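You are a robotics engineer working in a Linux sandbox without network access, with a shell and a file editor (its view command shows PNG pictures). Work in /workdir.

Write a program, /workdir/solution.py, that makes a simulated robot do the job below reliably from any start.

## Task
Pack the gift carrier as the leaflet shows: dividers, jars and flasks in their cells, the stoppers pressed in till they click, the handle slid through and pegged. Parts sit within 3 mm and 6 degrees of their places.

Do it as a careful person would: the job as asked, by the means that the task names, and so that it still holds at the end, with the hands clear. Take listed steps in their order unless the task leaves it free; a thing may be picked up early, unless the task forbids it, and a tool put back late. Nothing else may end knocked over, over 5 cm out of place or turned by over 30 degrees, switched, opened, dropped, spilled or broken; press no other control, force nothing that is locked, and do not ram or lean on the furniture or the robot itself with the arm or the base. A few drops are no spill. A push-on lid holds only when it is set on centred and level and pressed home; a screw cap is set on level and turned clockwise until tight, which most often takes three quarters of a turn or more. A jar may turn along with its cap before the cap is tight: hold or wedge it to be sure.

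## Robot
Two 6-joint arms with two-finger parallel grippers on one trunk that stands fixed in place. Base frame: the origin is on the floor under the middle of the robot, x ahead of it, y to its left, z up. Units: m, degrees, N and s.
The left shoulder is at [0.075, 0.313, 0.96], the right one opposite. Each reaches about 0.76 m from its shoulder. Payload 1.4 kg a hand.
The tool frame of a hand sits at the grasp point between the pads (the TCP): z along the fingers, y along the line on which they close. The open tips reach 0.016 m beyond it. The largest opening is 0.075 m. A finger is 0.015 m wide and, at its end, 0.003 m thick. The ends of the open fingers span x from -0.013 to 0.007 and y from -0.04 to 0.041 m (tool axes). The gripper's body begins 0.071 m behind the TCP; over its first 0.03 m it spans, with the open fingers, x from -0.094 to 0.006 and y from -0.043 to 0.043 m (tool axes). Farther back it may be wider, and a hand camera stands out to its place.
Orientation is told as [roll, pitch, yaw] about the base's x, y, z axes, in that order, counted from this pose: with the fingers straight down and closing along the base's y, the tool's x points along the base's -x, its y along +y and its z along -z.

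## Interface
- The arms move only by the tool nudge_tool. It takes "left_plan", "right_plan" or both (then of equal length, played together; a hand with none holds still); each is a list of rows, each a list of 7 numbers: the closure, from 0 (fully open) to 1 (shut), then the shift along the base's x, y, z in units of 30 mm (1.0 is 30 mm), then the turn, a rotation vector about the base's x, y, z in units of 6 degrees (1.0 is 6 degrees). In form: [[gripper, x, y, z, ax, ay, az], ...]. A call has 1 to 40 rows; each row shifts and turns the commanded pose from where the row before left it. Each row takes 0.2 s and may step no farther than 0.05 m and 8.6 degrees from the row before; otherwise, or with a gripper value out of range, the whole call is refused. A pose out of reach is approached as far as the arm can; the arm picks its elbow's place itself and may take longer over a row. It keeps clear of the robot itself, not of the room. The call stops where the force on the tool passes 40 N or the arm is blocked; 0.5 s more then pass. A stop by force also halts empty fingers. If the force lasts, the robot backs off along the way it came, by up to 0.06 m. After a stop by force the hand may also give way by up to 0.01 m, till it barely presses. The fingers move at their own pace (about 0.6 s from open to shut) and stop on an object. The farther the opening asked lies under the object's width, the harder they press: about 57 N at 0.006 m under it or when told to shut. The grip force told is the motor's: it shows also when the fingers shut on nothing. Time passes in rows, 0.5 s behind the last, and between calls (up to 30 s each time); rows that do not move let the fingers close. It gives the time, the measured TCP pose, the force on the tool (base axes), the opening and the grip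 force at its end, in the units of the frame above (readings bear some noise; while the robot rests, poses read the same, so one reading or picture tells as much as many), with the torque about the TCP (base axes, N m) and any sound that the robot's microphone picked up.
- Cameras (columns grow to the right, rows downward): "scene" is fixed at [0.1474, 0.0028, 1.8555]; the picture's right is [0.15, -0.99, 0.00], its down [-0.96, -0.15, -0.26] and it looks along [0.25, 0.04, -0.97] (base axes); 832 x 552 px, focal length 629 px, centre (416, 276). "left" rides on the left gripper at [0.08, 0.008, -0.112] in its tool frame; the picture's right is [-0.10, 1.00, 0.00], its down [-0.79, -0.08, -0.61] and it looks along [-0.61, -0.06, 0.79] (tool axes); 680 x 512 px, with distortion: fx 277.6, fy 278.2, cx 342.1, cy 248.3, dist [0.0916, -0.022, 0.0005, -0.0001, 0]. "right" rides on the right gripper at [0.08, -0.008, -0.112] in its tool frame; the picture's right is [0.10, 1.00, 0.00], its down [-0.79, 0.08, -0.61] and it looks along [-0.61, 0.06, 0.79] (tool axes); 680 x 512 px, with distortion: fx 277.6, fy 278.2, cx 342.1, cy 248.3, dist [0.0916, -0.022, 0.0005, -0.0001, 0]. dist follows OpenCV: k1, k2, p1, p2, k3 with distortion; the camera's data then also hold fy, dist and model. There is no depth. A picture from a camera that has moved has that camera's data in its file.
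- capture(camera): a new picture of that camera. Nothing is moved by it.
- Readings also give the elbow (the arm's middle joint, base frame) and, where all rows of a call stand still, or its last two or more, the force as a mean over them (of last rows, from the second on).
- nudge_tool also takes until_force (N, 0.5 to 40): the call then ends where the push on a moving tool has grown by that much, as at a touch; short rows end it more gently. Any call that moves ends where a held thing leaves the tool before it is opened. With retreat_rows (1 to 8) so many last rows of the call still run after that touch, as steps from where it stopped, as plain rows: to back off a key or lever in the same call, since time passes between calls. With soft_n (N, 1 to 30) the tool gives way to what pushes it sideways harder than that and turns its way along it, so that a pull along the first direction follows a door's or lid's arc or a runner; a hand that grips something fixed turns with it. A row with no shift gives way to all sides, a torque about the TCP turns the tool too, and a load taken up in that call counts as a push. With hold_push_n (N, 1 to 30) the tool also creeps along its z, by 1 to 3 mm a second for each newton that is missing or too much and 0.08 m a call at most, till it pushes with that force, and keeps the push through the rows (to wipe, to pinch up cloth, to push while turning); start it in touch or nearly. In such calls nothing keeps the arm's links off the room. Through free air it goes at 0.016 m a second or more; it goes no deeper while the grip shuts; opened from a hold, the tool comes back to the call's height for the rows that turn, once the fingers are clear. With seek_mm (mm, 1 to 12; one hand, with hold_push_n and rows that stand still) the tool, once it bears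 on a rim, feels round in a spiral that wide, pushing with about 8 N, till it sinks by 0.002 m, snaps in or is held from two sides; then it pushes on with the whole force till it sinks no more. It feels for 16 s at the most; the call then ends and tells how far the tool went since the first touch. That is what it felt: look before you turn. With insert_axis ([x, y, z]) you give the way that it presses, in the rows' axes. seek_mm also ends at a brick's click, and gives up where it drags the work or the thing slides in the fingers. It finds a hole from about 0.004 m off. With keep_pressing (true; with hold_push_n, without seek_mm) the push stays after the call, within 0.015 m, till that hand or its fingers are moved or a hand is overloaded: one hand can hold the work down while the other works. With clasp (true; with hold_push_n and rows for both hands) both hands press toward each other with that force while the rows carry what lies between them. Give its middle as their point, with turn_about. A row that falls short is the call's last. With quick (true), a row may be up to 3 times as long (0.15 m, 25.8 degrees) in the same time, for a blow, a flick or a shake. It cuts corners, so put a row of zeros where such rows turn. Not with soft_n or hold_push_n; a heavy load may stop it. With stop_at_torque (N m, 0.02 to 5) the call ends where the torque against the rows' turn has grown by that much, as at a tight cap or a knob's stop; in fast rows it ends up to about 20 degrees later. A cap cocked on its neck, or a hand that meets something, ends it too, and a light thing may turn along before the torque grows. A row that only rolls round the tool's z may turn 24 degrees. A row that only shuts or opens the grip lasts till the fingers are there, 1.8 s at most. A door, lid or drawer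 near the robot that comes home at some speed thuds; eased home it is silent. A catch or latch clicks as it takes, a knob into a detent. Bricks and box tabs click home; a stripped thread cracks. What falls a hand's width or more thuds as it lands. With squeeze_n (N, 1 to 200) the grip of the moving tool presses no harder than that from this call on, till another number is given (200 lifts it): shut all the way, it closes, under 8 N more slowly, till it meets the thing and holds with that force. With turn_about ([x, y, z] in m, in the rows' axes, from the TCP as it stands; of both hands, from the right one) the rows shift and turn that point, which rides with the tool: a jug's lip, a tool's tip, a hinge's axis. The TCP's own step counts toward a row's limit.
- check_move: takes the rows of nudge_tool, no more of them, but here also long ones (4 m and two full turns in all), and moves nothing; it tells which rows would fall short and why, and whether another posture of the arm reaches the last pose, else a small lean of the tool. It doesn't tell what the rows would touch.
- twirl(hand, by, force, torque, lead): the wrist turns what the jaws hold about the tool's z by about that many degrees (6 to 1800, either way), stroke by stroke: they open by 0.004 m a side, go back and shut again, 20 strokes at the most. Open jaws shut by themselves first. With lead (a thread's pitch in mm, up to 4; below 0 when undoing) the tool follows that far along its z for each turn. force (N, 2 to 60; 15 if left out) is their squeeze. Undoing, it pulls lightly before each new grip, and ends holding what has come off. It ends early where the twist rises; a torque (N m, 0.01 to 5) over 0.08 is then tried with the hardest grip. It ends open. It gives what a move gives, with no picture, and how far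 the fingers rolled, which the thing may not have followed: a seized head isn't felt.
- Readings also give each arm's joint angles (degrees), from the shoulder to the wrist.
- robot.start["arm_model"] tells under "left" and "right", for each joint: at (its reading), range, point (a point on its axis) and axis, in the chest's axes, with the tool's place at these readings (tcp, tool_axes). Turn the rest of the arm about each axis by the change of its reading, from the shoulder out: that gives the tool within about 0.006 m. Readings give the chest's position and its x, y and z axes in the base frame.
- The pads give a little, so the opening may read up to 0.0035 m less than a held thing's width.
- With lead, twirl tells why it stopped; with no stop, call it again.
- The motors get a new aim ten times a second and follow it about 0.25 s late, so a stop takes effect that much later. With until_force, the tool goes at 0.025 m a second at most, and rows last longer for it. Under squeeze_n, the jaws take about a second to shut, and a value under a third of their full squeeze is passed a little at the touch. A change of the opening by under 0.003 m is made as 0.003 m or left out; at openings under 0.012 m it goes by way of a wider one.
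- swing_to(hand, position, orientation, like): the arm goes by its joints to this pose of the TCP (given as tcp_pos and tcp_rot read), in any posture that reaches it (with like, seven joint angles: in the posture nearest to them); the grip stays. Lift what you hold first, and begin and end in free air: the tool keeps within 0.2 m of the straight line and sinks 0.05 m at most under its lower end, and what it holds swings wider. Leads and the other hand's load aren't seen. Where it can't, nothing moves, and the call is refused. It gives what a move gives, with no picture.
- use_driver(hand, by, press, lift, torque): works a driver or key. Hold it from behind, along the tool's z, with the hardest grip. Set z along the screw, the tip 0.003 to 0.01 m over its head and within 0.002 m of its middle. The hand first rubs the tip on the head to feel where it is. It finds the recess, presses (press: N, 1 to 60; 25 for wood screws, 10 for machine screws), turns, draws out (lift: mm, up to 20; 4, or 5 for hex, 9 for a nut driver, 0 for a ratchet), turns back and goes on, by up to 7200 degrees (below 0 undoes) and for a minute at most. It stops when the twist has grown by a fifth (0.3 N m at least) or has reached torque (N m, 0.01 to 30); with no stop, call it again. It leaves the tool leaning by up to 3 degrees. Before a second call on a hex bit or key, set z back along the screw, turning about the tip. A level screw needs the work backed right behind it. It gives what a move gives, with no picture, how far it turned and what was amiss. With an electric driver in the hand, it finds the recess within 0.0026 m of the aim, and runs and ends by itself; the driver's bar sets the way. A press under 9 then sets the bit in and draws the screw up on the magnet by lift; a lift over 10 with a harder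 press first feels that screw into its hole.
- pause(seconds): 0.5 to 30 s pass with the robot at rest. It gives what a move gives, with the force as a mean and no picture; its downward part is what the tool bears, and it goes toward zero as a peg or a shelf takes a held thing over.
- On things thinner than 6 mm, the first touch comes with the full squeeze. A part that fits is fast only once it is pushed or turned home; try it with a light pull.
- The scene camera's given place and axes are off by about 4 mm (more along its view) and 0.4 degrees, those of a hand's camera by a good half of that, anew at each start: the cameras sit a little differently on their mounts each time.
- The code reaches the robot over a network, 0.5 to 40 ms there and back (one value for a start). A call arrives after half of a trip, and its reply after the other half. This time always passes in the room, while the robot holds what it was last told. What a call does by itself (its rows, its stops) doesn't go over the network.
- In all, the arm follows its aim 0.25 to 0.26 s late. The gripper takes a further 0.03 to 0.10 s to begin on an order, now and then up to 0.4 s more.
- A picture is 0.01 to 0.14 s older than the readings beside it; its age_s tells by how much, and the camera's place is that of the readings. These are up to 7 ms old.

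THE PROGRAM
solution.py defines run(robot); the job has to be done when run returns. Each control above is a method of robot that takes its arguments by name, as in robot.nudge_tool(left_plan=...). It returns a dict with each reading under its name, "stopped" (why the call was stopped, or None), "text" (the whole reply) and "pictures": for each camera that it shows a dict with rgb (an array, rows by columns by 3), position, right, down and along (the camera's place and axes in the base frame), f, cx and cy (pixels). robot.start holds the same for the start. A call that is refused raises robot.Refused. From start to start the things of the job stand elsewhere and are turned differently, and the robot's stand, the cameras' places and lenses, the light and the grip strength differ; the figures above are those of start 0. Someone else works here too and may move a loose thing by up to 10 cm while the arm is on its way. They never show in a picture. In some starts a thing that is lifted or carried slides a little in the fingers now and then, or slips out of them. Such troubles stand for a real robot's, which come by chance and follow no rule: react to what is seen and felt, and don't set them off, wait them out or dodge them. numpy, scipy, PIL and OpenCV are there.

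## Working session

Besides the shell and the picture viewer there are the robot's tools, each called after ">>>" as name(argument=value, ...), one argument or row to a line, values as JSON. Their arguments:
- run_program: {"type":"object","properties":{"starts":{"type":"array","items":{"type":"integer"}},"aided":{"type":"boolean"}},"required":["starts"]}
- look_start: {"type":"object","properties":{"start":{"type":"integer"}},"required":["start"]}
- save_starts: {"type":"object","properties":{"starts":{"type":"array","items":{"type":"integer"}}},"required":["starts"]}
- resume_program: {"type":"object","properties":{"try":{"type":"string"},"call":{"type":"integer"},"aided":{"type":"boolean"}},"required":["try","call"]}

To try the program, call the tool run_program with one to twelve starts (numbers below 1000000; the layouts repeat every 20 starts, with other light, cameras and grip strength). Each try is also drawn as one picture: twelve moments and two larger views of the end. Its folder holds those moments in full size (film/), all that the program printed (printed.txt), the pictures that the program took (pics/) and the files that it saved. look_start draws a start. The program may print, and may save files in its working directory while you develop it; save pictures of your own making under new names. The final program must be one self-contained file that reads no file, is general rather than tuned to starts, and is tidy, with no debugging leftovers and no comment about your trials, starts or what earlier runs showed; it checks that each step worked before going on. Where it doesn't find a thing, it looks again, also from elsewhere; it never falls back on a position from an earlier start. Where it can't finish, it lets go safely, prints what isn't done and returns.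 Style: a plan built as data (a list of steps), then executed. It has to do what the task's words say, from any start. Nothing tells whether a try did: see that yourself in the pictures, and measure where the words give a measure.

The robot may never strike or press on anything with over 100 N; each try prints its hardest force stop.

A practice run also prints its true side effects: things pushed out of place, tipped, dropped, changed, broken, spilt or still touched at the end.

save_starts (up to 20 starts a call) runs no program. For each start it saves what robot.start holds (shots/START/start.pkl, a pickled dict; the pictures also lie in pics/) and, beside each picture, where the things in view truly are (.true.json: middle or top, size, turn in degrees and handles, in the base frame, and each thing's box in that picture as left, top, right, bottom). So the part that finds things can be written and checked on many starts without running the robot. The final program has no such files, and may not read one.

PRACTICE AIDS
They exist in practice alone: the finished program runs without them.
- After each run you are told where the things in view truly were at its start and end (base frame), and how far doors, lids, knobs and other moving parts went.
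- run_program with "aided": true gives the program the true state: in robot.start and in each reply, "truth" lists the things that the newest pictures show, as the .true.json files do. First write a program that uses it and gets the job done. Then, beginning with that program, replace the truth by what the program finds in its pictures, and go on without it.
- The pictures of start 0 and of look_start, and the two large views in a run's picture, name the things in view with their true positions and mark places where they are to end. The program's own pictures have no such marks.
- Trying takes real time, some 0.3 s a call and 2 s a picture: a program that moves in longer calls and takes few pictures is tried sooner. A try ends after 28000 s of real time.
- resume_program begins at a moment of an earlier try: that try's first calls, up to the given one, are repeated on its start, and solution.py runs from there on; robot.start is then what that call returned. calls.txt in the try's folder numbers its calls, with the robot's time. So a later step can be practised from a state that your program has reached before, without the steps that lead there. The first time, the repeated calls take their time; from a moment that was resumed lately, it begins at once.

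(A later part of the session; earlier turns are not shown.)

View /workdir/v/a.png

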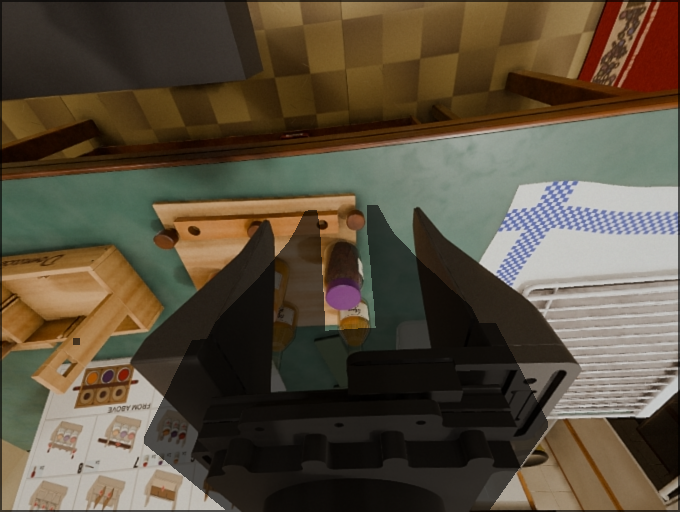

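```bash
cd /workdir; ls; wc -l src/*; cat build.sh; cat src/a_base.py src/b_chain.py src/c_view.py
```

```text
__pycache__
build.sh
cal16.pkl
cal16b.pkl
dev.py
fitkin.py
inst16.pkl
k2.py
kin.py
lib.py
mont.py
pics
runs
sfm.py
shots
sol.py
solution.py
src
start0
t1.py
t10.py
t11.py
t12.py
t2.py
t3.py
t4.py
t5.py
t6.py
t7.py
t8.py
t9.py
v
   90 src/a_base.py
  118 src/b_chain.py
   55 src/c_view.py
  161 src/d_shape.py
  116 src/e_parts.py
   99 src/f_fit.py
  129 src/g_calib.py
  186 src/h_arm.py
  954 total
#!/bin/bash
cd /workdir; cat src/[a-z]_*.py > sol.py
"""Packs the gift carrier as its leaflet shows.

The arms read their poses some degrees off, so the program first calibrates them from their own
cameras. It then finds every part by matching its outline in several pictures, and works through
PLAN. Lengths are in metres and angles in radians; poses are 4x4 matrices in the base frame.
"""
import itertools

import cv2
import numpy as np
from scipy import sparse
from scipy.sparse.csgraph import connected_components, dijkstra
from scipy.spatial.transform import Rotation

MM = 0.001
DEG = np.pi / 180
EX, EY, EZ = np.eye(3)
DOWN = np.diag([-1.0, 1.0, -1.0])
SIDES = {"left": 1, "right": -1}
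TABLE = 0.760
BOARD = 0.770


class Trouble(Exception):
    """An action did not work out; the step that it belongs to may be tried again."""


# ---------------------------------------------------------------- geometry

def norm(v):
    return np.linalg.norm(v, axis=-1)


def unit(v):
    v = np.asarray(v, float)
    return v / (norm(v)[..., None] + 1e-12)


def wrap(angle):
    return (angle + np.pi) % (2 * np.pi) - np.pi


def turn(vector):
    return Rotation.from_rotvec(vector).as_matrix()


def pose(R=np.eye(3), p=(0, 0, 0)):
    R, p = np.asarray(R, float), np.asarray(p, float)
    T = np.zeros(np.broadcast_shapes(R.shape[:-2], p.shape[:-1]) + (4, 4))
    T[..., :3, :3], T[..., :3, 3], T[..., 3, 3] = R, p, 1
    return T


def inverse(T):
    R = np.swapaxes(T[..., :3, :3], -1, -2)
    return pose(R, -(R @ T[..., :3, 3:])[..., 0])


def carry(T, points):
    """The points of a body that has pose T, or each of a stack of poses."""
    return points @ np.swapaxes(T[..., :3, :3], -1, -2) + T[..., None, :3, 3]


def moved(T, shift):
    return pose(T[..., :3, :3], T[..., :3, 3] + shift)


def step_to(A, B):
    """The shift and the turn, in base axes, that lead from pose A to pose B."""
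    spin = Rotation.from_matrix(B[..., :3, :3] @ np.swapaxes(A[..., :3, :3], -1, -2))
    return np.concatenate([B[..., :3, 3] - A[..., :3, 3], spin.as_rotvec()], -1)


def stepped(T, step):
    return pose(turn(step[..., 3:]) @ T[..., :3, :3], T[..., :3, 3] + step[..., :3])


def angle_between(a, b):
    return np.arccos(np.clip(np.sum(unit(a) * unit(b), -1), -1, 1))


def heading(v):
    return np.arctan2(v[..., 1], v[..., 0])


def squared_up(R):
    U, _, V = np.linalg.svd(R)
    return U @ V


# ---------------------------------------------------------------- kinematics

class Chain:
    """Kinematics of one arm, with the errors of its readings.

    Its six angles are the yaw, three pitches, the wrist's swing and the tool's roll. `errors` holds
    the joints' offsets, their sag under the arm's weight, the camera's seat and the arm's stand, six
    numbers each.
    """

    def __init__(self, start, side):
        model = start["arm_model"][side]
        chest = np.array(start["chest axes"]).T
        real = [0, 1, 3, 4, 5, 6]
        points = np.array(model["point"])[real] @ chest.T + start["chest position"]
        axes = unit(np.array(model["axis"])[real] @ chest.T)
        tool = pose(squared_up(chest @ np.array(model["tool_axes"]).T), chest @ model["tcp"] + start["chest position"])
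        wrist = points[4] + axes[4] * ((points[5] - points[4]) @ axes[4])
        self.base = np.array([points[0, 0], points[0, 1], points[1, 2]])
        self.links = norm(np.diff([self.base, *points[1:4], wrist], axis=0))
        self.wrist = carry(inverse(tool), wrist[None])[0]
        here = self.angles(tool)
        sign = np.sign(np.sum(self.frames(here)[2] * axes, axis=1))
        travel = (np.array(model["range"]) - np.array(model["at"])[:, None])[real] * DEG
        ends = here[:, None] + sign[:, None] * travel
        self.low, self.high = ends.min(axis=1), ends.max(axis=1)
        self.low[2] = 8 * DEG
        look = Rotation.from_euler("xyz", [-37.73, 0, 90 + 5.6 * SIDES[side]], degrees=True)
        self.given_mount = pose(look.as_matrix(), [0.0797, 0.0078 * SIDES[side], -0.112])
        self.errors = np.zeros(24)

    def angles(self, T):
        """Joint angles for a tool pose, or for a stack of them; NaN where the arm is too short."""
        R = T[..., :3, :3]
        w = T[..., :3, 3] + R @ self.wrist - self.base
        yaw = heading(w)
        out = np.stack([np.cos(yaw), np.sin(yaw), 0 * yaw], -1)
        z = R[..., 2]
        dip = np.arctan2(-z[..., 2], np.sum(z * out, -1))
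        swing = np.arcsin(np.clip(np.sum(z * np.cross(EZ, out), -1), -1, 1))
        across = np.sin(dip)[..., None] * out + np.cos(dip)[..., None] * EZ
        roll = np.arctan2(np.sum(across * R[..., 1], -1), -np.sum(across * R[..., 0], -1))
        l0, l1, l2, l3 = self.links
        r = norm(w[..., :2]) - l0 - l3 * np.cos(dip)
        h = -w[..., 2] - l3 * np.sin(dip)
        with np.errstate(invalid="ignore"):
            elbow = np.arccos((r * r + h * h - l1 * l1 - l2 * l2) / (2 * l1 * l2))
        shoulder = np.arctan2(h, r) - np.arctan2(l2 * np.sin(elbow), l1 + l2 * np.cos(elbow))
        return np.stack([yaw, shoulder, elbow, wrap(dip - shoulder - elbow), swing, roll], -1)

    def frames(self, q):
        """The tool's pose, and a point and the axis of each joint."""
        cos, sin = np.cos(q)[..., None], np.sin(q)[..., None]
        out = cos[..., 0, :] * EX + sin[..., 0, :] * EY
        side = np.cross(EZ, out)
        points, dip = [self.base + 0 * out], 0 * q[..., :1]
        for k, length in enumerate(self.links):
            dip = dip + (q[..., k:k + 1] if k else 0)
            ahead = np.cos(dip) * out - np.sin(dip) * EZ
            points.append(points[-1] + length * ahead)
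        across = np.sin(dip) * out + np.cos(dip) * EZ
        z = cos[..., 4, :] * ahead + sin[..., 4, :] * side
        y = cos[..., 4, :] * side - sin[..., 4, :] * ahead
        R = np.stack([sin[..., 5, :] * y - cos[..., 5, :] * across, sin[..., 5, :] * across + cos[..., 5, :] * y, z], -1)
        axes = np.stack([EZ + 0 * out, side, side, side, across, z], -2)
        return pose(R, points[-1] - R @ self.wrist), np.stack(points + points[-1:], -2), axes

    def tool(self, q):
        return self.frames(q)[0]

    def weight(self, q):
        """The torque of the arm's own weight on each joint."""
        tool, points, axes = self.frames(q)
        p = np.moveaxis(points, -2, 0)
        middles = [(p[1] + p[2]) / 2, (p[2] + p[3]) / 2, p[3], p[4], p[4] + 0.06 * tool[..., :3, 2]]
        torque = np.zeros(q.shape)
        for link, (middle, mass) in enumerate(zip(middles, (1.5, 1.0, 0.5, 0.4, 0.7))):
            about = np.sum(np.cross(middle[..., None, :] - points, -9.81 * mass * EZ) * axes, -1)
            torque[..., :link + 2] += about[..., :link + 2]
        return torque

    def slip(self, q):
        """How far the joints truly lie from their readings."""
        return self.errors[:6] + self.errors[6:12] * self.weight(q)

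    def true_angles(self, read):
        q = self.angles(read)
        return q + self.slip(q)

    def as_read(self, q):
        """The tool pose that is read when the joints truly stand at q."""
        return self.tool(q - self.slip(q - self.errors[:6]))

    def slack(self, q):
        """How far the joints are from their ends; negative out of reach."""
        q = q - self.errors[:6]
        return np.nan_to_num(np.minimum(q - self.low, self.high - q).min(axis=-1), nan=-1)

    @property
    def mount(self):
        return stepped(self.given_mount, self.errors[12:18])

    @property
    def stand(self):
        return stepped(np.eye(4), self.errors[18:])

    def solve(self, T):
        """True joint angles for a true tool pose."""
        return self.angles(inverse(self.stand) @ T)

    def place(self, q):
        """The true tool pose at true joint angles."""
        return self.stand @ self.tool(q)

    def camera(self, read):
        return self.place(self.true_angles(read)) @ self.mount


# ---------------------------------------------------------------- pictures

class View:
    """A picture, with the best known pose of its camera."""

    def __init__(self, name, picture, read=None, opening=0.0):
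        self.name, self.read, self.opening = name, read, opening
        self.rgb = np.ascontiguousarray(picture["rgb"])
        self.focal = np.array([picture["f"], picture.get("fy", picture["f"])])
        self.centre = np.array([picture["cx"], picture["cy"]])
        self.dist = np.array(picture.get("dist", np.zeros(5)), float)
        axes = squared_up(np.stack([picture["right"], picture["down"], picture["along"]], 1))
        self.T = pose(axes, picture["position"])
        self.size = np.array(self.rgb.shape[1::-1])
        self.free = np.ones(self.rgb.shape[:2], np.uint8)
        self.free[[0, 1, -2, -1]] = self.free[:, [0, 1, -2, -1]] = 0
        self.cache = {}

    def project(self, points):
        """Pixels of points in the base frame; far outside for what the camera cannot see."""
        local = (points - self.T[:3, 3]) @ self.T[:3, :3]
        depth = np.maximum(local[..., 2], 1e-6)
        x, y = local[..., 0] / depth, local[..., 1] / depth
        r2 = np.minimum(x * x + y * y, 3.0)
        k1, k2, p1, p2, k3 = self.dist
        gain = 1 + r2 * (k1 + r2 * (k2 + r2 * k3))
        u = x * gain + 2 * p1 * x * y + p2 * (r2 + 2 * x * x)
        v = y * gain + 2 * p2 * x * y + p1 * (r2 + 2 * y * y)
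        return np.clip(np.stack([u, v], -1) * self.focal + self.centre, -2e4, 2e4)

    def cover(self, pieces):
        """Marks what convex pieces of the robot, given as sets of points, take up in the picture."""
        covered = np.zeros_like(self.free)
        for points in pieces:
            points = points[(points - self.T[:3, 3]) @ self.T[:3, 2] > 0.01]
            if len(points):
                cv2.fillConvexPoly(covered, cv2.convexHull(np.round(self.project(points)).astype(np.int32)), 1)
        self.free[cv2.dilate(covered, np.ones((7, 7))) > 0] = 0

    def normalised(self, pixels):
        K = np.array([[self.focal[0], 0, self.centre[0]], [0, self.focal[1], self.centre[1]], [0, 0, 1]])
        return cv2.undistortPointsIter(np.float64(pixels)[:, None], K, self.dist, None, None, (3, 30, 1e-8))[:, 0]

    def rays(self, normalised):
        return unit(np.c_[normalised, np.ones(len(normalised))] @ self.T[:3, :3].T)


def sample(image, pixels):
    """Values of an image at an array of pixels; 0 outside."""
    flat = pixels.reshape(-1, 2).astype(np.float32)
    padded = np.resize(flat, (len(flat) // 1024 + 1, 1024, 2))
    values = cv2.remap(image, padded, None, cv2.INTER_LINEAR)
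    return values.reshape(-1, *image.shape[2:])[:len(flat)].reshape(pixels.shape[:-1] + image.shape[2:])
```

```bash
cd /workdir; cat src/d_shape.py src/e_parts.py
```

```text
# ---------------------------------------------------------------- shapes

class Solids:
    """Boxes and upright cylinders, each with a pose and half sizes, for questions of room and sight."""

    def __init__(self, poses=(), halves=(), round_=()):
        self.poses = np.reshape(poses, (-1, 4, 4))
        self.halves = np.reshape(halves, (-1, 3))
        self.round = np.array(round_, bool)

    def __add__(self, other):
        return Solids(np.r_[self.poses, other.poses], np.r_[self.halves, other.halves], np.r_[self.round, other.round])

    def at(self, T):
        return Solids(T @ self.poses, self.halves, self.round)

    def gap(self, points, radii=0.0, most=0.03):
        """From each ball to the nearest solid, up to `most`; negative inside."""
        flat = np.ascontiguousarray(points.reshape(-1, 3).T, np.float32)
        radii = np.broadcast_to(np.float32(radii), points.shape[:-1]).ravel()
        least = np.full(len(radii), most, np.float32)
        low, high = flat - (radii + most), flat + (radii + most)
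        extents = (np.abs(self.poses[:, :3, :3]) @ self.halves[..., None])[..., 0]
        starts, ends = np.float32(self.poses[:, :3, 3] - extents), np.float32(self.poses[:, :3, 3] + extents)
        within = (starts < high.max(axis=1, initial=-9)) & (ends > low.min(axis=1, initial=9))
        for k in np.flatnonzero(within.all(axis=1)):
            near = np.flatnonzero((low[2] < ends[k, 2]) & (low[1] < ends[k, 1]) & (high[1] > starts[k, 1])
                                  & (low[0] < ends[k, 0]) & (high[0] > starts[k, 0]))
            T, half = np.float32(self.poses[k]), np.float32(self.halves[k])
            local = T[:3, :3].T @ (flat[:, near] - T[:3, 3:])
            if self.round[k]:
                out = np.array([np.hypot(local[0], local[1]) - half[0], np.abs(local[2]) - half[2]])
            else:
                out = np.abs(local) - half[:, None]
            gap = np.sqrt(np.sum(np.maximum(out, 0) ** 2, axis=0)) + np.minimum(out.max(axis=0), 0)
            least[near] = np.minimum(least[near], gap - radii[near])
        return least.reshape(points.shape[:-1])

    def skins(self, spacing):
        """Points on the surface of each solid."""
        skins = []
        for T, half, is_round in zip(self.poses, self.halves, self.round):
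            x, y, z = (np.linspace(-h, h, int(2 * h / spacing) + 2) for h in half)
            if is_round:
                points = np.array([(*p, h) for p in circle(half[0], int(6.3 * half[0] / spacing) + 8) for h in z])
            else:
                points = np.array(list(itertools.product(x, y, z)))
                points = points[(np.abs(points) == half).any(axis=1)]
            skins.append(carry(T, points))
        return skins

    def hides(self, points, eye, inset=0.6 * MM):
        """Whether a solid stands between the eye and each point."""
        start = carry(inverse(self.poses), points)
        way = carry(inverse(self.poses), eye[None]) - start + 1e-12
        half = (self.halves - inset)[:, None]
        low, high = (-half - start) / way, (half - start) / way
        enter, leave = np.minimum(low, high), np.maximum(low, high)
        a = np.sum(way[..., :2] ** 2, -1)
        b = np.sum(way[..., :2] * start[..., :2], -1)
        root = np.sqrt(np.maximum(b * b - a * (np.sum(start[..., :2] ** 2, -1) - half[..., 0] ** 2), 0))
        enter[self.round, :, :2] = ((-b - root) / a)[self.round, :, None]
        leave[self.round, :, :2] = ((-b + root) / a)[self.round, :, None]
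        return (np.maximum(enter.max(axis=-1), 0) < np.minimum(leave.min(axis=-1), 1)).any(axis=0)


def box(x, y, z):
    """A box from its spans in millimetres."""
    spans = np.sort(np.array([x, y, z], float), axis=1) * MM
    return Solids([pose(p=spans.mean(axis=1))], [np.diff(spans)[:, 0] / 2], [False])


def drum(radius, low, high, x=0):
    return Solids([pose(p=[x * MM, 0, (low + high) / 2 * MM])], np.array([radius, radius, (high - low) / 2]) * MM, [True])


def rod(a, b, radius):
    z = unit(b - a)
    x = unit(np.cross(z, np.eye(3)[np.argmin(np.abs(z))]))
    return Solids([pose(np.c_[x, np.cross(z, x), z], (a + b) / 2)], [radius, radius, norm(b - a) / 2], [True])


def prism(corners, axis, span, hollow=False, sides=True):
    """The edges of a polygon swept along an axis, in millimetres: both ends and the normals of both faces."""
    corners = np.array(corners, float)
    flat = np.insert(corners, axis, 0, axis=1)
    along = np.eye(3)[axis]
    ahead = np.roll(flat, -1, axis=0)
    way = np.sign(np.cross(flat, ahead).sum(axis=0) @ along) * (-1 if hollow else 1)
    out = unit(np.cross(ahead - flat, along)) * way
    low, high = sorted(span)
    edges = [np.stack([flat + along * at, ahead + along * at, out, along * face + 0 * out], 1) for at, face in ((low, -1), (high, 1))]
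    if sides:
        edges.append(np.stack([flat + along * low, flat + along * high, out, np.roll(out, 1, axis=0)], 1))
    return np.concatenate(edges)


def block(x, y, z):
    return prism(oblong(x, y), 2, z)


def hole(radius, x, y, height):
    """The edge of a round hole in a level face."""
    return prism(circle(radius, 12, (x, y)), 2, (height, height), hollow=True, sides=False)[12:]


def oblong(a, b):
    return [(a[0], b[0]), (a[1], b[0]), (a[1], b[1]), (a[0], b[1])]


def mirrored(half):
    """A polygon from its half at positive first coordinates."""
    return list(half) + [(-a, b) for a, b in reversed(half)]


def circle(radius, count, centre=(0, 0)):
    angles = np.arange(count) * 2 * np.pi / count
    return np.c_[np.cos(angles), np.sin(angles)] * radius + centre


class Shape:
    """A rigid thing: its solids, its sharp edges and the flanks of what is round about its z axis.

    `rims` are (radius, height, face) with face 1 for a rim seen from above and -1 from below; `flanks` are
    pairs of (radius, height). All are given in millimetres. Glassware names what is `opaque` in it.
    """

    def __init__(self, solids, edges=(), rims=(), flanks=(), spacing=3.0, opaque=None):
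        self.solids = sum(solids, Solids())
        self.opaque = sum(opaque or solids, Solids())
        rows = []
        for a, b, *normals in np.concatenate(edges) if len(edges) else ():
            count = max(1, round(norm(b - a) / spacing))
            rows += [[(a + (b - a) * (k + 0.5) / count) * MM, unit(b - a), *normals] for k in range(count)]
        for radius, height, face in rims:
            for x, y in circle(1, max(10, round(6.3 * radius / spacing))):
                rows.append([np.array([x * radius, y * radius, height]) * MM, (-y, x, 0), (x, y, 0), EZ * face])
        self.marks = np.array(rows, float).reshape(-1, 4, 3)
        rows = []
        for a, b in np.array(flanks, float).reshape(-1, 2, 2):
            count = max(1, round(norm(b - a) / spacing))
            rows += [[*(a + (b - a) * (k + 0.5) / count) * MM, *unit(b - a)] for k in range(count)]
        self.flanks = np.array(rows).reshape(-1, 4)

    def outline(self, eye):
        """Points and tangents of the edges, and which face an eye, or each of a stack of eyes, in the own frame."""
        eye = eye[..., None, :]
        sight = eye - self.marks[:, 0]
        facing = np.maximum(np.sum(sight * self.marks[:, 2], -1), np.sum(sight * self.marks[:, 3], -1)) > 0
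        points, tangents, seen = [self.marks[:, 0] + 0 * eye], [self.marks[:, 1] + 0 * eye], [facing]
        radius, height, outward, upward = self.flanks.T
        cosine = (radius + outward / upward * (eye[..., 2] - height)) / (norm(eye[..., :2]) + 1e-9)
        for way in (-1, 1):
            angle = heading(eye) + way * np.arccos(np.clip(cosine, -1, 1))
            radial = np.stack([np.cos(angle), np.sin(angle), 0 * angle], -1)
            points.append(radial * radius[:, None] + height[:, None] * EZ)
            tangents.append(radial * outward[:, None] + upward[:, None] * EZ)
            seen.append(np.abs(cosine) < 0.95)
        return np.concatenate(points, -2), np.concatenate(tangents, -2), np.concatenate(seen, -1)


# ---------------------------------------------------------------- the things of the job
# Each has its origin in the middle of its underside as it stands in the carrier, and x along its length.

def carrier_shape():
    solids = [box((-104, 104), (-71.5, 71.5), (0, 5))]
    edges = [prism(oblong((-96.3, 96.3), (-63.7, 63.7)), 2, (5, 5), hollow=True, sides=False)[4:]]
    for s in (1, -1):
        end, side = (s * 104.2, s * 96.3), (s * 71.5, s * 63.7)
        solids += [box((-104, 104), side, (0, 49.2)), box(end, (-71.5, 71.5), (0, 49.2)), box(end, (-20, 20), (0, 140.3)),
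                   box(end, (-20, 20), (159.7, 172)), box(end, (7.8, 20), (140, 160)), box(end, (-20, -7.8), (140, 160))]
        edges += [prism(oblong((-104.2, 104.2), (0, 49.2)), 1, side),
                  prism(mirrored([(63.7, 0), (63.7, 49.2), (20, 49.2), (20, 172.1)]), 0, end),
                  prism(oblong((-7.8, 7.8), (140.3, 159.7)), 0, end, hollow=True)]
    return Shape(solids, edges, spacing=5)


def divider_shape(half_outline):
    length = max(x for x, _ in half_outline)
    return Shape([box((-length, length), (-1.5, 1.5), (0, 56))], [prism(mirrored(half_outline), 1, (-1.5, 1.5))], spacing=4)


def handle_shape():
    edges = [block((-128, 128), (-7, 7), (0, 18)), hole(3.6, -116, 0, 18), hole(3.6, 116, 0, 18)]
    for s in (1, -1):
        edges.append(prism(oblong((-4, 4), (3, 15)), 0, (s * 134, s * 134), sides=False)[(4 if s > 0 else 0):][:4])
        edges.append([[(s * 128, y * 7, 9 + z * 9), (s * 134, y * 4, 9 + z * 6), (s, 2 * y, 0), (s, 0, 2 * z)]
                      for y in (1, -1) for z in (1, -1)])
    return Shape([box((-128, 128), (-7, 7), (0, 18)), box((-134, 134), (-4, 4), (3, 15))], edges, spacing=4)


def board_shape(width, depth, fittings, holes):
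    blocks = [((-width / 2, width / 2), (-depth / 2, depth / 2), (-10, 0))] + fittings
    return Shape([box(*b) for b in blocks], [block(*b) for b in blocks] + [hole(*h) for h in holes], spacing=8)


CARRIER = carrier_shape()
LONG_DIVIDER = divider_shape([(90.5, 0), (95.5, 5), (95.5, 56), (36.5, 56), (34.4, 51), (34.4, 28),
                              (30.6, 28), (30.6, 51), (28.5, 56)])
SHORT_DIVIDER = divider_shape([(1.9, 28), (1.9, 5), (4, 0), (58, 0), (63, 5), (63, 53.5), (60.5, 56)])
HANDLE = handle_shape()
JAR = Shape([drum(28, 0, 74), drum(23, 74, 96)], rims=[(22.9, 95.7, 1), (22.9, 83, -1), (24, 3, -1)],
            flanks=[((22.9, 83), (22.9, 95)), ((25.5, 5), (25.5, 66)), ((25.5, 69), (20.9, 77)), ((27.9, 8), (27.9, 66))],
            opaque=[drum(24.8, 4, 68), drum(19.5, 68, 83), drum(22.6, 83.3, 95.4)])
FLASK = Shape([drum(28, 0, 58), drum(23, 58, 68), drum(17.5, 68, 78), drum(12.3, 78, 115)],
              rims=[(12.9, 75.6, 1), (12, 115, 1), (24, 2, -1)],
              flanks=[((24.6, 5), (24.6, 52)), ((23.5, 55), (13, 75)), ((27.9, 8), (27.9, 54)), ((26.2, 58), (14.1, 79)),
                      ((11.8, 84), (12.5, 112)), ((8.1, 101), (8.1, 113))],
              opaque=[drum(24, 3, 53), drum(18, 53, 64), drum(12, 64, 75)])
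STOPPER = Shape([drum(12.3, 13, 27), drum(7.3, 0, 13)], rims=[(12.3, 26.2, 1), (12.2, 13.1, -1), (6.7, 0.3, -1)],
                flanks=[((12.3, 13.5), (12.3, 26)), ((7.3, 2), (7.3, 13))], spacing=2,
                opaque=[drum(12.3, 13, 26.3), drum(7, 0, 13)])
PEG = Shape([drum(6.9, 24, 40), drum(3, 0, 24)], rims=[(6.8, 39.6, 1), (6.5, 24.2, -1), (1.8, 0.3, -1)],
            flanks=[((6.9, 25), (6.9, 39)), ((3.05, 5), (3.05, 24)), ((2, 0.5), (3.05, 4.5))], spacing=1.5,
            opaque=[drum(6.9, 24, 40), drum(3, 4, 24)])
GLASS_BOARD = board_shape(270, 270, [((-110, 110), (-115, -85), (0, 13.7))], [(8.1, x, -100, 13.7) for x in (-88, 0, 88)])
CARD_BOARD = board_shape(
    280, 270,
    [((-x, x), (y + s * 2.2, y + s * 7.8), (0, 11.7)) for x, y in ((80, 110), (55, 60), (55, 12)) for s in (1, -1)]
    + [((x - 5, x + 5), (-60, -20), (0, 8)) for x in (-80, 80)] + [((-70, 70), (-115, -85), (0, 26))],
    [(3.6, x, -100, 26) for x in (-35, 35)])


# ---------------------------------------------------------------- the hand

OPEN = 75 * MM
FINGER = np.array([(16, 6, -5, 2.5), (0, 6.7, -20, 4.6), (-13, 7.4, -32, 7), (-35, 8, -53, 15.5),
                   (-47, 8.6, -80, 20.5), (-55, 9, -86, 24), (-72, 10, -86, 24)])


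def hand_solids(side):
    """The hand without its fingers: plate, plug, motor, and the camera on its rod."""
    y = 8 * SIDES[side]
    return (box((-94, 10), (-43, 43), (-86, -62)) + box((-94, -72), (-20, 20), (-108, -86)) + drum(29, -200, -86, x=-44)
            + box((-16, 75), (y - 4, y + 4), (-127, -119)) + box((72, 98), (y - 10, y + 10), (-134, -106)))


def finger_pieces(opening):
    """Both fingers as convex sets of points; FINGER lists height, front, back and thickness."""
    rings = np.array([[(x, y, z) for x in (front, back) for y in (0, thick)] for z, front, back, thick in FINGER]) * MM
    pieces = [np.concatenate(np.linspace(a, b, 3)) for a, b in zip(rings, rings[1:])]
    return [(piece + EY * opening / 2) * [1, s, 1] for piece in pieces for s in (1, -1)]


def finger_balls():
    rows = []
    for z in (14, 10, 5, 0, -6, -13, -21, -30, -40, -50, -60):
        front, back, thick = (np.interp(-z, -FINGER[:, 0], FINGER[:, k]) for k in (1, 2, 3))
        count = int((front - back - thick) / max(0.8 * thick, 6)) + 2
        rows += [(x, thick / 2, z, thick / 2) for x in np.linspace(back + thick / 2, front - thick / 2, count)]
    return np.array(rows)


FINGER_BALLS = finger_balls()


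def hand_balls(side, opening):
    """Balls that fill the hand, as middles and radii; the farther from the tips, the more they allow for error."""
    finger = FINGER_BALLS + [0, opening / 2 / MM, 0, 0]
    y = 8 * SIDES[side]
    rows = np.array([*finger, *finger * [1, -1, 1, 1],
                     *[(x, s, -74, 13) for x in np.linspace(-83, -1, 6) for s in np.linspace(-32, 32, 5)],
                     *[(x, s, z, 4) for x in (-91, 7) for s in (-40, 40) for z in (-66, -82)],
                     *[(-44, 0, z, 30) for z in range(-100, -190, -20)], (-83, -10, -98, 13), (-83, 10, -98, 13),
                     *[(x, y, -123, 5) for x in range(-8, 75, 11)], (85, y, -120, 15)])
    rows[:, 3] += 0.025 * norm(rows[:, :3] - [0, 0, 16])
    return rows[:, :3] * MM, rows[:, 3] * MM


def finger_outline(opening):
    """The edges by which a hand's camera sees its own open fingers."""
    corners = np.array([(6.2, 0, 15.35), (6.2, 2.8, 15.35), (7.4, 6.85, -13.1), (8.5, 21.25, -50.6),
                        (-5.4, 0, 15.35), (-28.6, 0, -15.6)]) + EY * opening / 2 / MM
    edges = [[corners[a] * [1, s, 1], corners[b] * [1, s, 1], EX, EX] for a, b in ((0, 1), (1, 2), (2, 3), (4, 5)) for s in (1, -1)]
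    return Shape([], [edges], spacing=1.2)
```

```bash
cd /workdir; cat src/f_fit.py src/g_calib.py
```

```text
# ---------------------------------------------------------------- matching outlines

def lab_image(view):
    if "lab" not in view.cache:
        smooth = cv2.GaussianBlur(view.rgb.astype(np.float32) / 255, (0, 0), 0.6)
        view.cache["lab"] = cv2.cvtColor(smooth, cv2.COLOR_RGB2Lab)
    return view.cache["lab"]


def in_sight(view, points, others):
    """Which points the view shows, with the robot and the solids `others` in the way."""
    seen = sample(view.free, np.round(view.project(points))) > 0
    if seen.any():
        seen[seen] = ~others.hides(points[seen], view.T[:3, 3])
    return seen


def edge_peaks(view, pixels, normals, reach):
    """The five strongest edges across each outline point: their offsets in pixels and strengths from 0 to 1."""
    offsets = np.arange(-reach - 1.5, reach + 1.6, 0.5)
    line = pixels[:, None] + normals[:, None] * offsets[:, None]
    aside = (normals[:, ::-1] * [-1.3, 1.3])[:, None]
    profile = sum(sample(lab_image(view), line + k * aside) for k in (-1, 0, 1)) / 3
    slope = norm(profile[:, 2:] - profile[:, :-2])
    before, middle, after = slope[:, :-2], slope[:, 1:-1], slope[:, 2:]
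    peak = (middle > before) & (middle >= after) & (sample(view.free, np.round(line[:, 2:-2])) > 0)
    where = offsets[2:-2] + 0.25 * (before - after) / np.minimum(before - 2 * middle + after, -1e-6) * peak
    strength = peak * middle ** 2 / (middle ** 2 + 2.5 ** 2)
    best = np.argsort(-strength, axis=1)[:, :5]
    return np.take_along_axis(where, best, 1), np.take_along_axis(strength, best, 1)


def outline_terms(shape, T, view, others, reach):
    """How each seen outline point moves across its edge with the pose, and the edges found near it."""
    points, tangents, seen = shape.outline(carry(inverse(T), view.T[None, :3, 3])[0])
    points, tangents = carry(T, points[seen]), tangents[seen] @ T[:3, :3].T
    seen = in_sight(view, points, others + shape.opaque.at(T))
    seen &= np.abs(np.sum(unit(points - view.T[:3, 3]) * tangents, -1)) < 0.97
    points, tangents = points[seen], tangents[seen]
    pixels = view.project(points)
    normals = unit(view.project(points + 1e-4 * tangents) - pixels)[:, ::-1] * [-1, 1]
    by_shift = np.stack([np.sum((view.project(points + 1e-5 * axis) - pixels) * normals, -1) for axis in np.eye(3)], 1) / 1e-5
    motion = np.c_[by_shift, np.cross(points - T[:3, 3], by_shift)]
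    return motion, *edge_peaks(view, pixels, normals, reach)


class Match:
    """A pose, the share of its outline that lies on edges, the count of outline points and the pose's covariance."""

    def __init__(self, T, score=0.0, count=0, covariance=np.eye(6)):
        self.T, self.score, self.count, self.covariance = T, score, count, covariance


def freedom(shift, spin, R=np.eye(3)):
    """The ways in which a pose may be off: spreads in millimetres and degrees along and about the axes of R."""
    spreads = np.r_[np.broadcast_to(shift, 3) * MM, np.broadcast_to(spin, 3) * DEG]
    return (np.kron(np.eye(2), R) * spreads)[:, spreads > 0]


def fit(shape, T, views, ways, others=Solids(), reaches=(8, 3), seeds=400):
    """The pose near T at which the shape's outline lies best on the edges in the views."""
    start, total = T, np.zeros(ways.shape[1])
    draw = np.random.default_rng(0)
    for round_, reach in enumerate(reaches):
        terms = [outline_terms(shape, T, view, others, reach) for view in views]
        motion, where, strength = (np.concatenate(part) for part in zip(*terms))
        if len(motion) < 8:
            return Match(start)
        motion = motion @ ways
        share = min(0.5, 100 / len(motion))

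        def agreement(changes, blur):
            miss = where - (changes @ motion.T)[..., None]
            return miss, strength * np.exp(-0.5 * (miss / blur) ** 2)

        def merit(changes, blur):
            return 2 * share * agreement(changes, blur)[1].max(axis=-1).sum(axis=-1) - 0.5 * np.sum((total + changes) ** 2, -1)

        changes = np.zeros((1, len(total)))
        if reach > 3:
            grid = np.arange(-2 * reach, 2 * reach + 1) / 2
            table = (strength[:, None] * np.exp(-0.5 * ((where[:, None] - grid[:, None]) / 1.3) ** 2)).max(axis=-1)
            table[:, [0, -1]] = table.mean()
            drawn = draw.normal(size=(seeds, len(total))) * draw.uniform(0.2, 1.3, (seeds, 1)) / (1 + 2 * round_)
            cells = np.clip(np.round(2 * (drawn @ motion.T + reach)), 0, len(grid) - 1).astype(int)
            changes = np.r_[changes, drawn[np.argsort(-table[np.arange(len(table)), cells].sum(axis=1))[:5]]]
        for blur in (2.0, 1.5, 1.2, 1.0, 1.0) if reach > 3 else (1.2, 1.0, 0.8, 0.8, 0.8):
            miss, weights = agreement(changes, blur)
            pull = np.sum(weights ** 2 * miss, -1) / (np.sum(weights ** 2, -1) + 1e-12)
            weighted = motion.T * (2 * share / blur ** 2 * weights.max(axis=-1))[:, None]
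            H = weighted @ motion + np.eye(len(total))
            changes = changes + np.linalg.solve(H, weighted @ pull[..., None] - (total + changes)[..., None])[..., 0]
        best = np.argmax(merit(changes, blur))
        score = agreement(changes[best], 1.0)[1].max(axis=-1).mean()
        total = total + changes[best]
        T = stepped(start, ways @ total)
    return Match(T, score, len(motion), ways @ np.linalg.inv(H[best]) @ ways.T)


# ---------------------------------------------------------------- calibration

ERROR_MEAN = np.r_[np.zeros(6), np.array([0, 0.04, 0.04, 0.6, 1.4, 0]) * DEG, np.zeros(12)]
ERROR_SPREAD = np.r_[np.array([2, 1.5, 1.5, 3, 2, 3]) * DEG, np.array([0.001, 0.02, 0.04, 0.2, 0.3, 0.001]) * DEG,
                     np.repeat([2 * MM, 0.25 * DEG, 1 * MM, 0.03 * DEG], 3)]
TRUNK_SPREAD = np.repeat([40 * MM, 2 * DEG], 3)
JOINT_PLAY = np.array([0.08, 0.04, 0.05, 0.1, 0.12, 0.15]) * DEG


def feature_tracks(views):
    """Points seen in three views or more: the view, the track and the place in the picture of each sighting."""
    sift = cv2.SIFT_create(1400, contrastThreshold=0.02, enable_precise_upscale=True)
    places, looks = [], []
    for view in views:
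        keys, look = sift.detectAndCompute(cv2.cvtColor(view.rgb, cv2.COLOR_RGB2GRAY), view.free)
        places.append(view.normalised([key.pt for key in keys]))
        looks.append(np.sqrt(look / look.sum(axis=1, keepdims=True)))
    first = np.cumsum([0] + [len(p) for p in places])
    pairs = []
    for i, j in itertools.combinations(range(len(views)), 2):
        alike = looks[i] @ looks[j].T
        a = np.arange(len(alike))
        b = alike.argmax(axis=1)
        mutual, best = alike.argmax(axis=0)[b] == a, alike[a, b]
        alike[a, b] = 0
        plane = unit(np.cross(views[j].T[:3, 3] - views[i].T[:3, 3], views[i].rays(places[i])))
        good = mutual & (1 - best < 0.58 * (1 - alike.max(axis=1)))
        good &= np.abs(np.sum(plane * views[j].rays(places[j][b]), -1)) < 0.2
        a, b = a[good], b[good]
        if len(a) < 14:
            continue
        _, agree = cv2.findEssentialMat(places[i][a], places[j][b], np.eye(3), cv2.RANSAC, 0.99, 1 / 280)
        if agree is not None and agree.sum() >= 12 and agree.mean() > 0.5:
            pairs.append(np.c_[a + first[i], b + first[j]][agree[:, 0] > 0])
    pairs = np.concatenate(pairs)
    graph = sparse.coo_matrix((np.ones(len(pairs)), pairs.T), shape=(first[-1], first[-1]))
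    track = connected_components(graph, directed=False)[1]
    seen_in = np.repeat(np.arange(len(views)), np.diff(first))
    count = np.bincount(track)
    distinct = np.bincount(np.unique(np.c_[track, seen_in], axis=0)[:, 0])
    keep = ((count >= 3) & (count == distinct))[track]
    return seen_in[keep], np.unique(track[keep], return_inverse=True)[1], np.concatenate(places)[keep]


def triangulate(cameras, seen_in, track, places):
    rays = unit(np.einsum("nij,nj->ni", cameras[seen_in, :3, :3], np.c_[places, np.ones(len(places))]))
    across = np.eye(3) - rays[:, :, None] * rays[:, None]
    A, b = np.zeros((track.max() + 1, 3, 3)), np.zeros((track.max() + 1, 3, 1))
    np.add.at(A, track, across)
    np.add.at(b, track, across @ cameras[seen_in, :3, 3:])
    return np.linalg.solve(A + 1e-6 * np.eye(3), b)[..., 0]


def camera_jacobian(chain, read):
    """How the camera's pose changes with each of the arm's errors."""
    q = chain.true_angles(read)
    tool, points, axes = chain.frames(q)
    lens = (tool @ chain.mount)[:3, 3]
    joints = np.r_[np.cross(axes, lens - points).T, axes.T]
    stand = np.eye(6)
    stand[:3, 3:] = np.cross(np.eye(3), chain.stand[:3, :3] @ lens).T
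    own = np.c_[joints, joints * chain.weight(q), np.kron(np.eye(2), tool[:3, :3])]
    return np.c_[np.kron(np.eye(2), chain.stand[:3, :3]) @ own, stand]


def calibrate(chains, views, seats):
    """Bundle adjustment of the views under the arms' kinematics.

    `seats` holds for each arm what the sight of its own fingers tells of its camera's seat, as a mean
    and a covariance. Sets the arms' errors and the views' poses, and returns the points.
    """
    seen_in, track, places = feature_tracks(views)
    focal = np.array([view.focal[0] for view in views])[seen_in]
    given = np.array([view.T for view in views])
    cameras = given.copy()
    n, m = 6 * len(views) + 48, len(places)
    slot = {side: slice(n - 48 + 24 * k, n - 24 + 24 * k) for k, side in enumerate(chains)}
    mean = np.tile(ERROR_MEAN, 2)
    prior = np.diag(np.tile(ERROR_SPREAD, 2) ** 2) + np.kron(np.ones((2, 2)), np.diag(np.r_[np.zeros(18), TRUNK_SPREAD ** 2]))
    for k, side in enumerate(chains):
        seat = slice(24 * k + 12, 24 * k + 18)
        mean[seat], prior[seat, seat] = seats[side]
    information = np.linalg.inv(prior)
    for round_, scale in enumerate([30, 30, 20, 10, 10, 5, 5, 3, 2, 2, 1, 1, 0.7, 0.7, 0.5, 0.5, 0.5, 0.5]):
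        if round_ in (0, 3, 6, 10):
            points = triangulate(cameras, seen_in, track, places)
        offset = points[track] - cameras[seen_in, :3, 3]
        local = np.einsum("nji,nj->ni", cameras[seen_in, :3, :3], offset)
        depth = np.maximum(local[:, 2:], 0.05)
        miss = (local[:, :2] / depth - places) * focal[:, None]
        trust = (local[:, 2] > 0.05) / np.sqrt(1 + (norm(miss) / scale) ** 2) / max(0.4, scale / 4)
        lens = np.concatenate([np.eye(2) + np.zeros((m, 1, 1)), -(local[:, :2] / depth)[..., None]], 2)
        by_point = (lens * (focal * trust / depth[:, 0])[:, None, None]) @ np.swapaxes(cameras[seen_in, :3, :3], 1, 2)
        by_camera = np.concatenate([-by_point, np.cross(by_point, offset[:, None])], 2)
        Jp = sparse.bsr_matrix((by_point, track, np.arange(m + 1)), shape=(2 * m, 3 * len(points))).tocsr()
        Jc = sparse.bsr_matrix((by_camera, seen_in, np.arange(m + 1)), shape=(2 * m, n)).tocsr()
        residual = (miss * trust[:, None]).ravel()
        blocks = (Jp.T @ Jp + sparse.identity(3 * len(points))).tobsr((3, 3))
        blocks.data = np.linalg.inv(blocks.data)
        mixed = Jc.T @ Jp
        H = (Jc.T @ Jc - mixed @ blocks @ mixed.T).toarray()
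        g = Jc.T @ residual - mixed @ (blocks @ (Jp.T @ residual))
        for i, view in enumerate(views):
            J = np.eye(6, n, 6 * i)
            if view.name in chains:
                chain = chains[view.name]
                J[:, slot[view.name]] = -camera_jacobian(chain, view.read)
                play = J[:, slot[view.name]][:, :6] * JOINT_PLAY
                spread = play @ play.T + np.diag(np.repeat([0.15 * MM, 0.03 * DEG], 3) ** 2)
                expected = chain.camera(view.read)
            else:
                spread, expected = np.diag(np.repeat([5 * MM, 0.4 * DEG], 3) ** 2), given[i]
            weighted = J.T @ np.linalg.inv(spread)
            H += weighted @ J
            g += weighted @ step_to(expected, cameras[i])
        H[-48:, -48:] += information
        g[-48:] += information @ (np.concatenate([chain.errors for chain in chains.values()]) - mean)
        change = -np.linalg.solve(H, g)
        points = points - (blocks @ (Jp.T @ residual + mixed.T @ change)).reshape(-1, 3)
        cameras = stepped(cameras, change[:-48].reshape(-1, 6))
        for side, chain in chains.items():
            chain.errors = chain.errors + change[slot[side]]
    for view, T in zip(views, cameras):
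        view.T = T
    good = norm(miss) < 1
    sure = (np.bincount(track, good) >= 3) & (np.trace(blocks.data, axis1=1, axis2=2) < (4 * MM) ** 2)
    return points[sure], np.bincount(seen_in, good, len(views))
```

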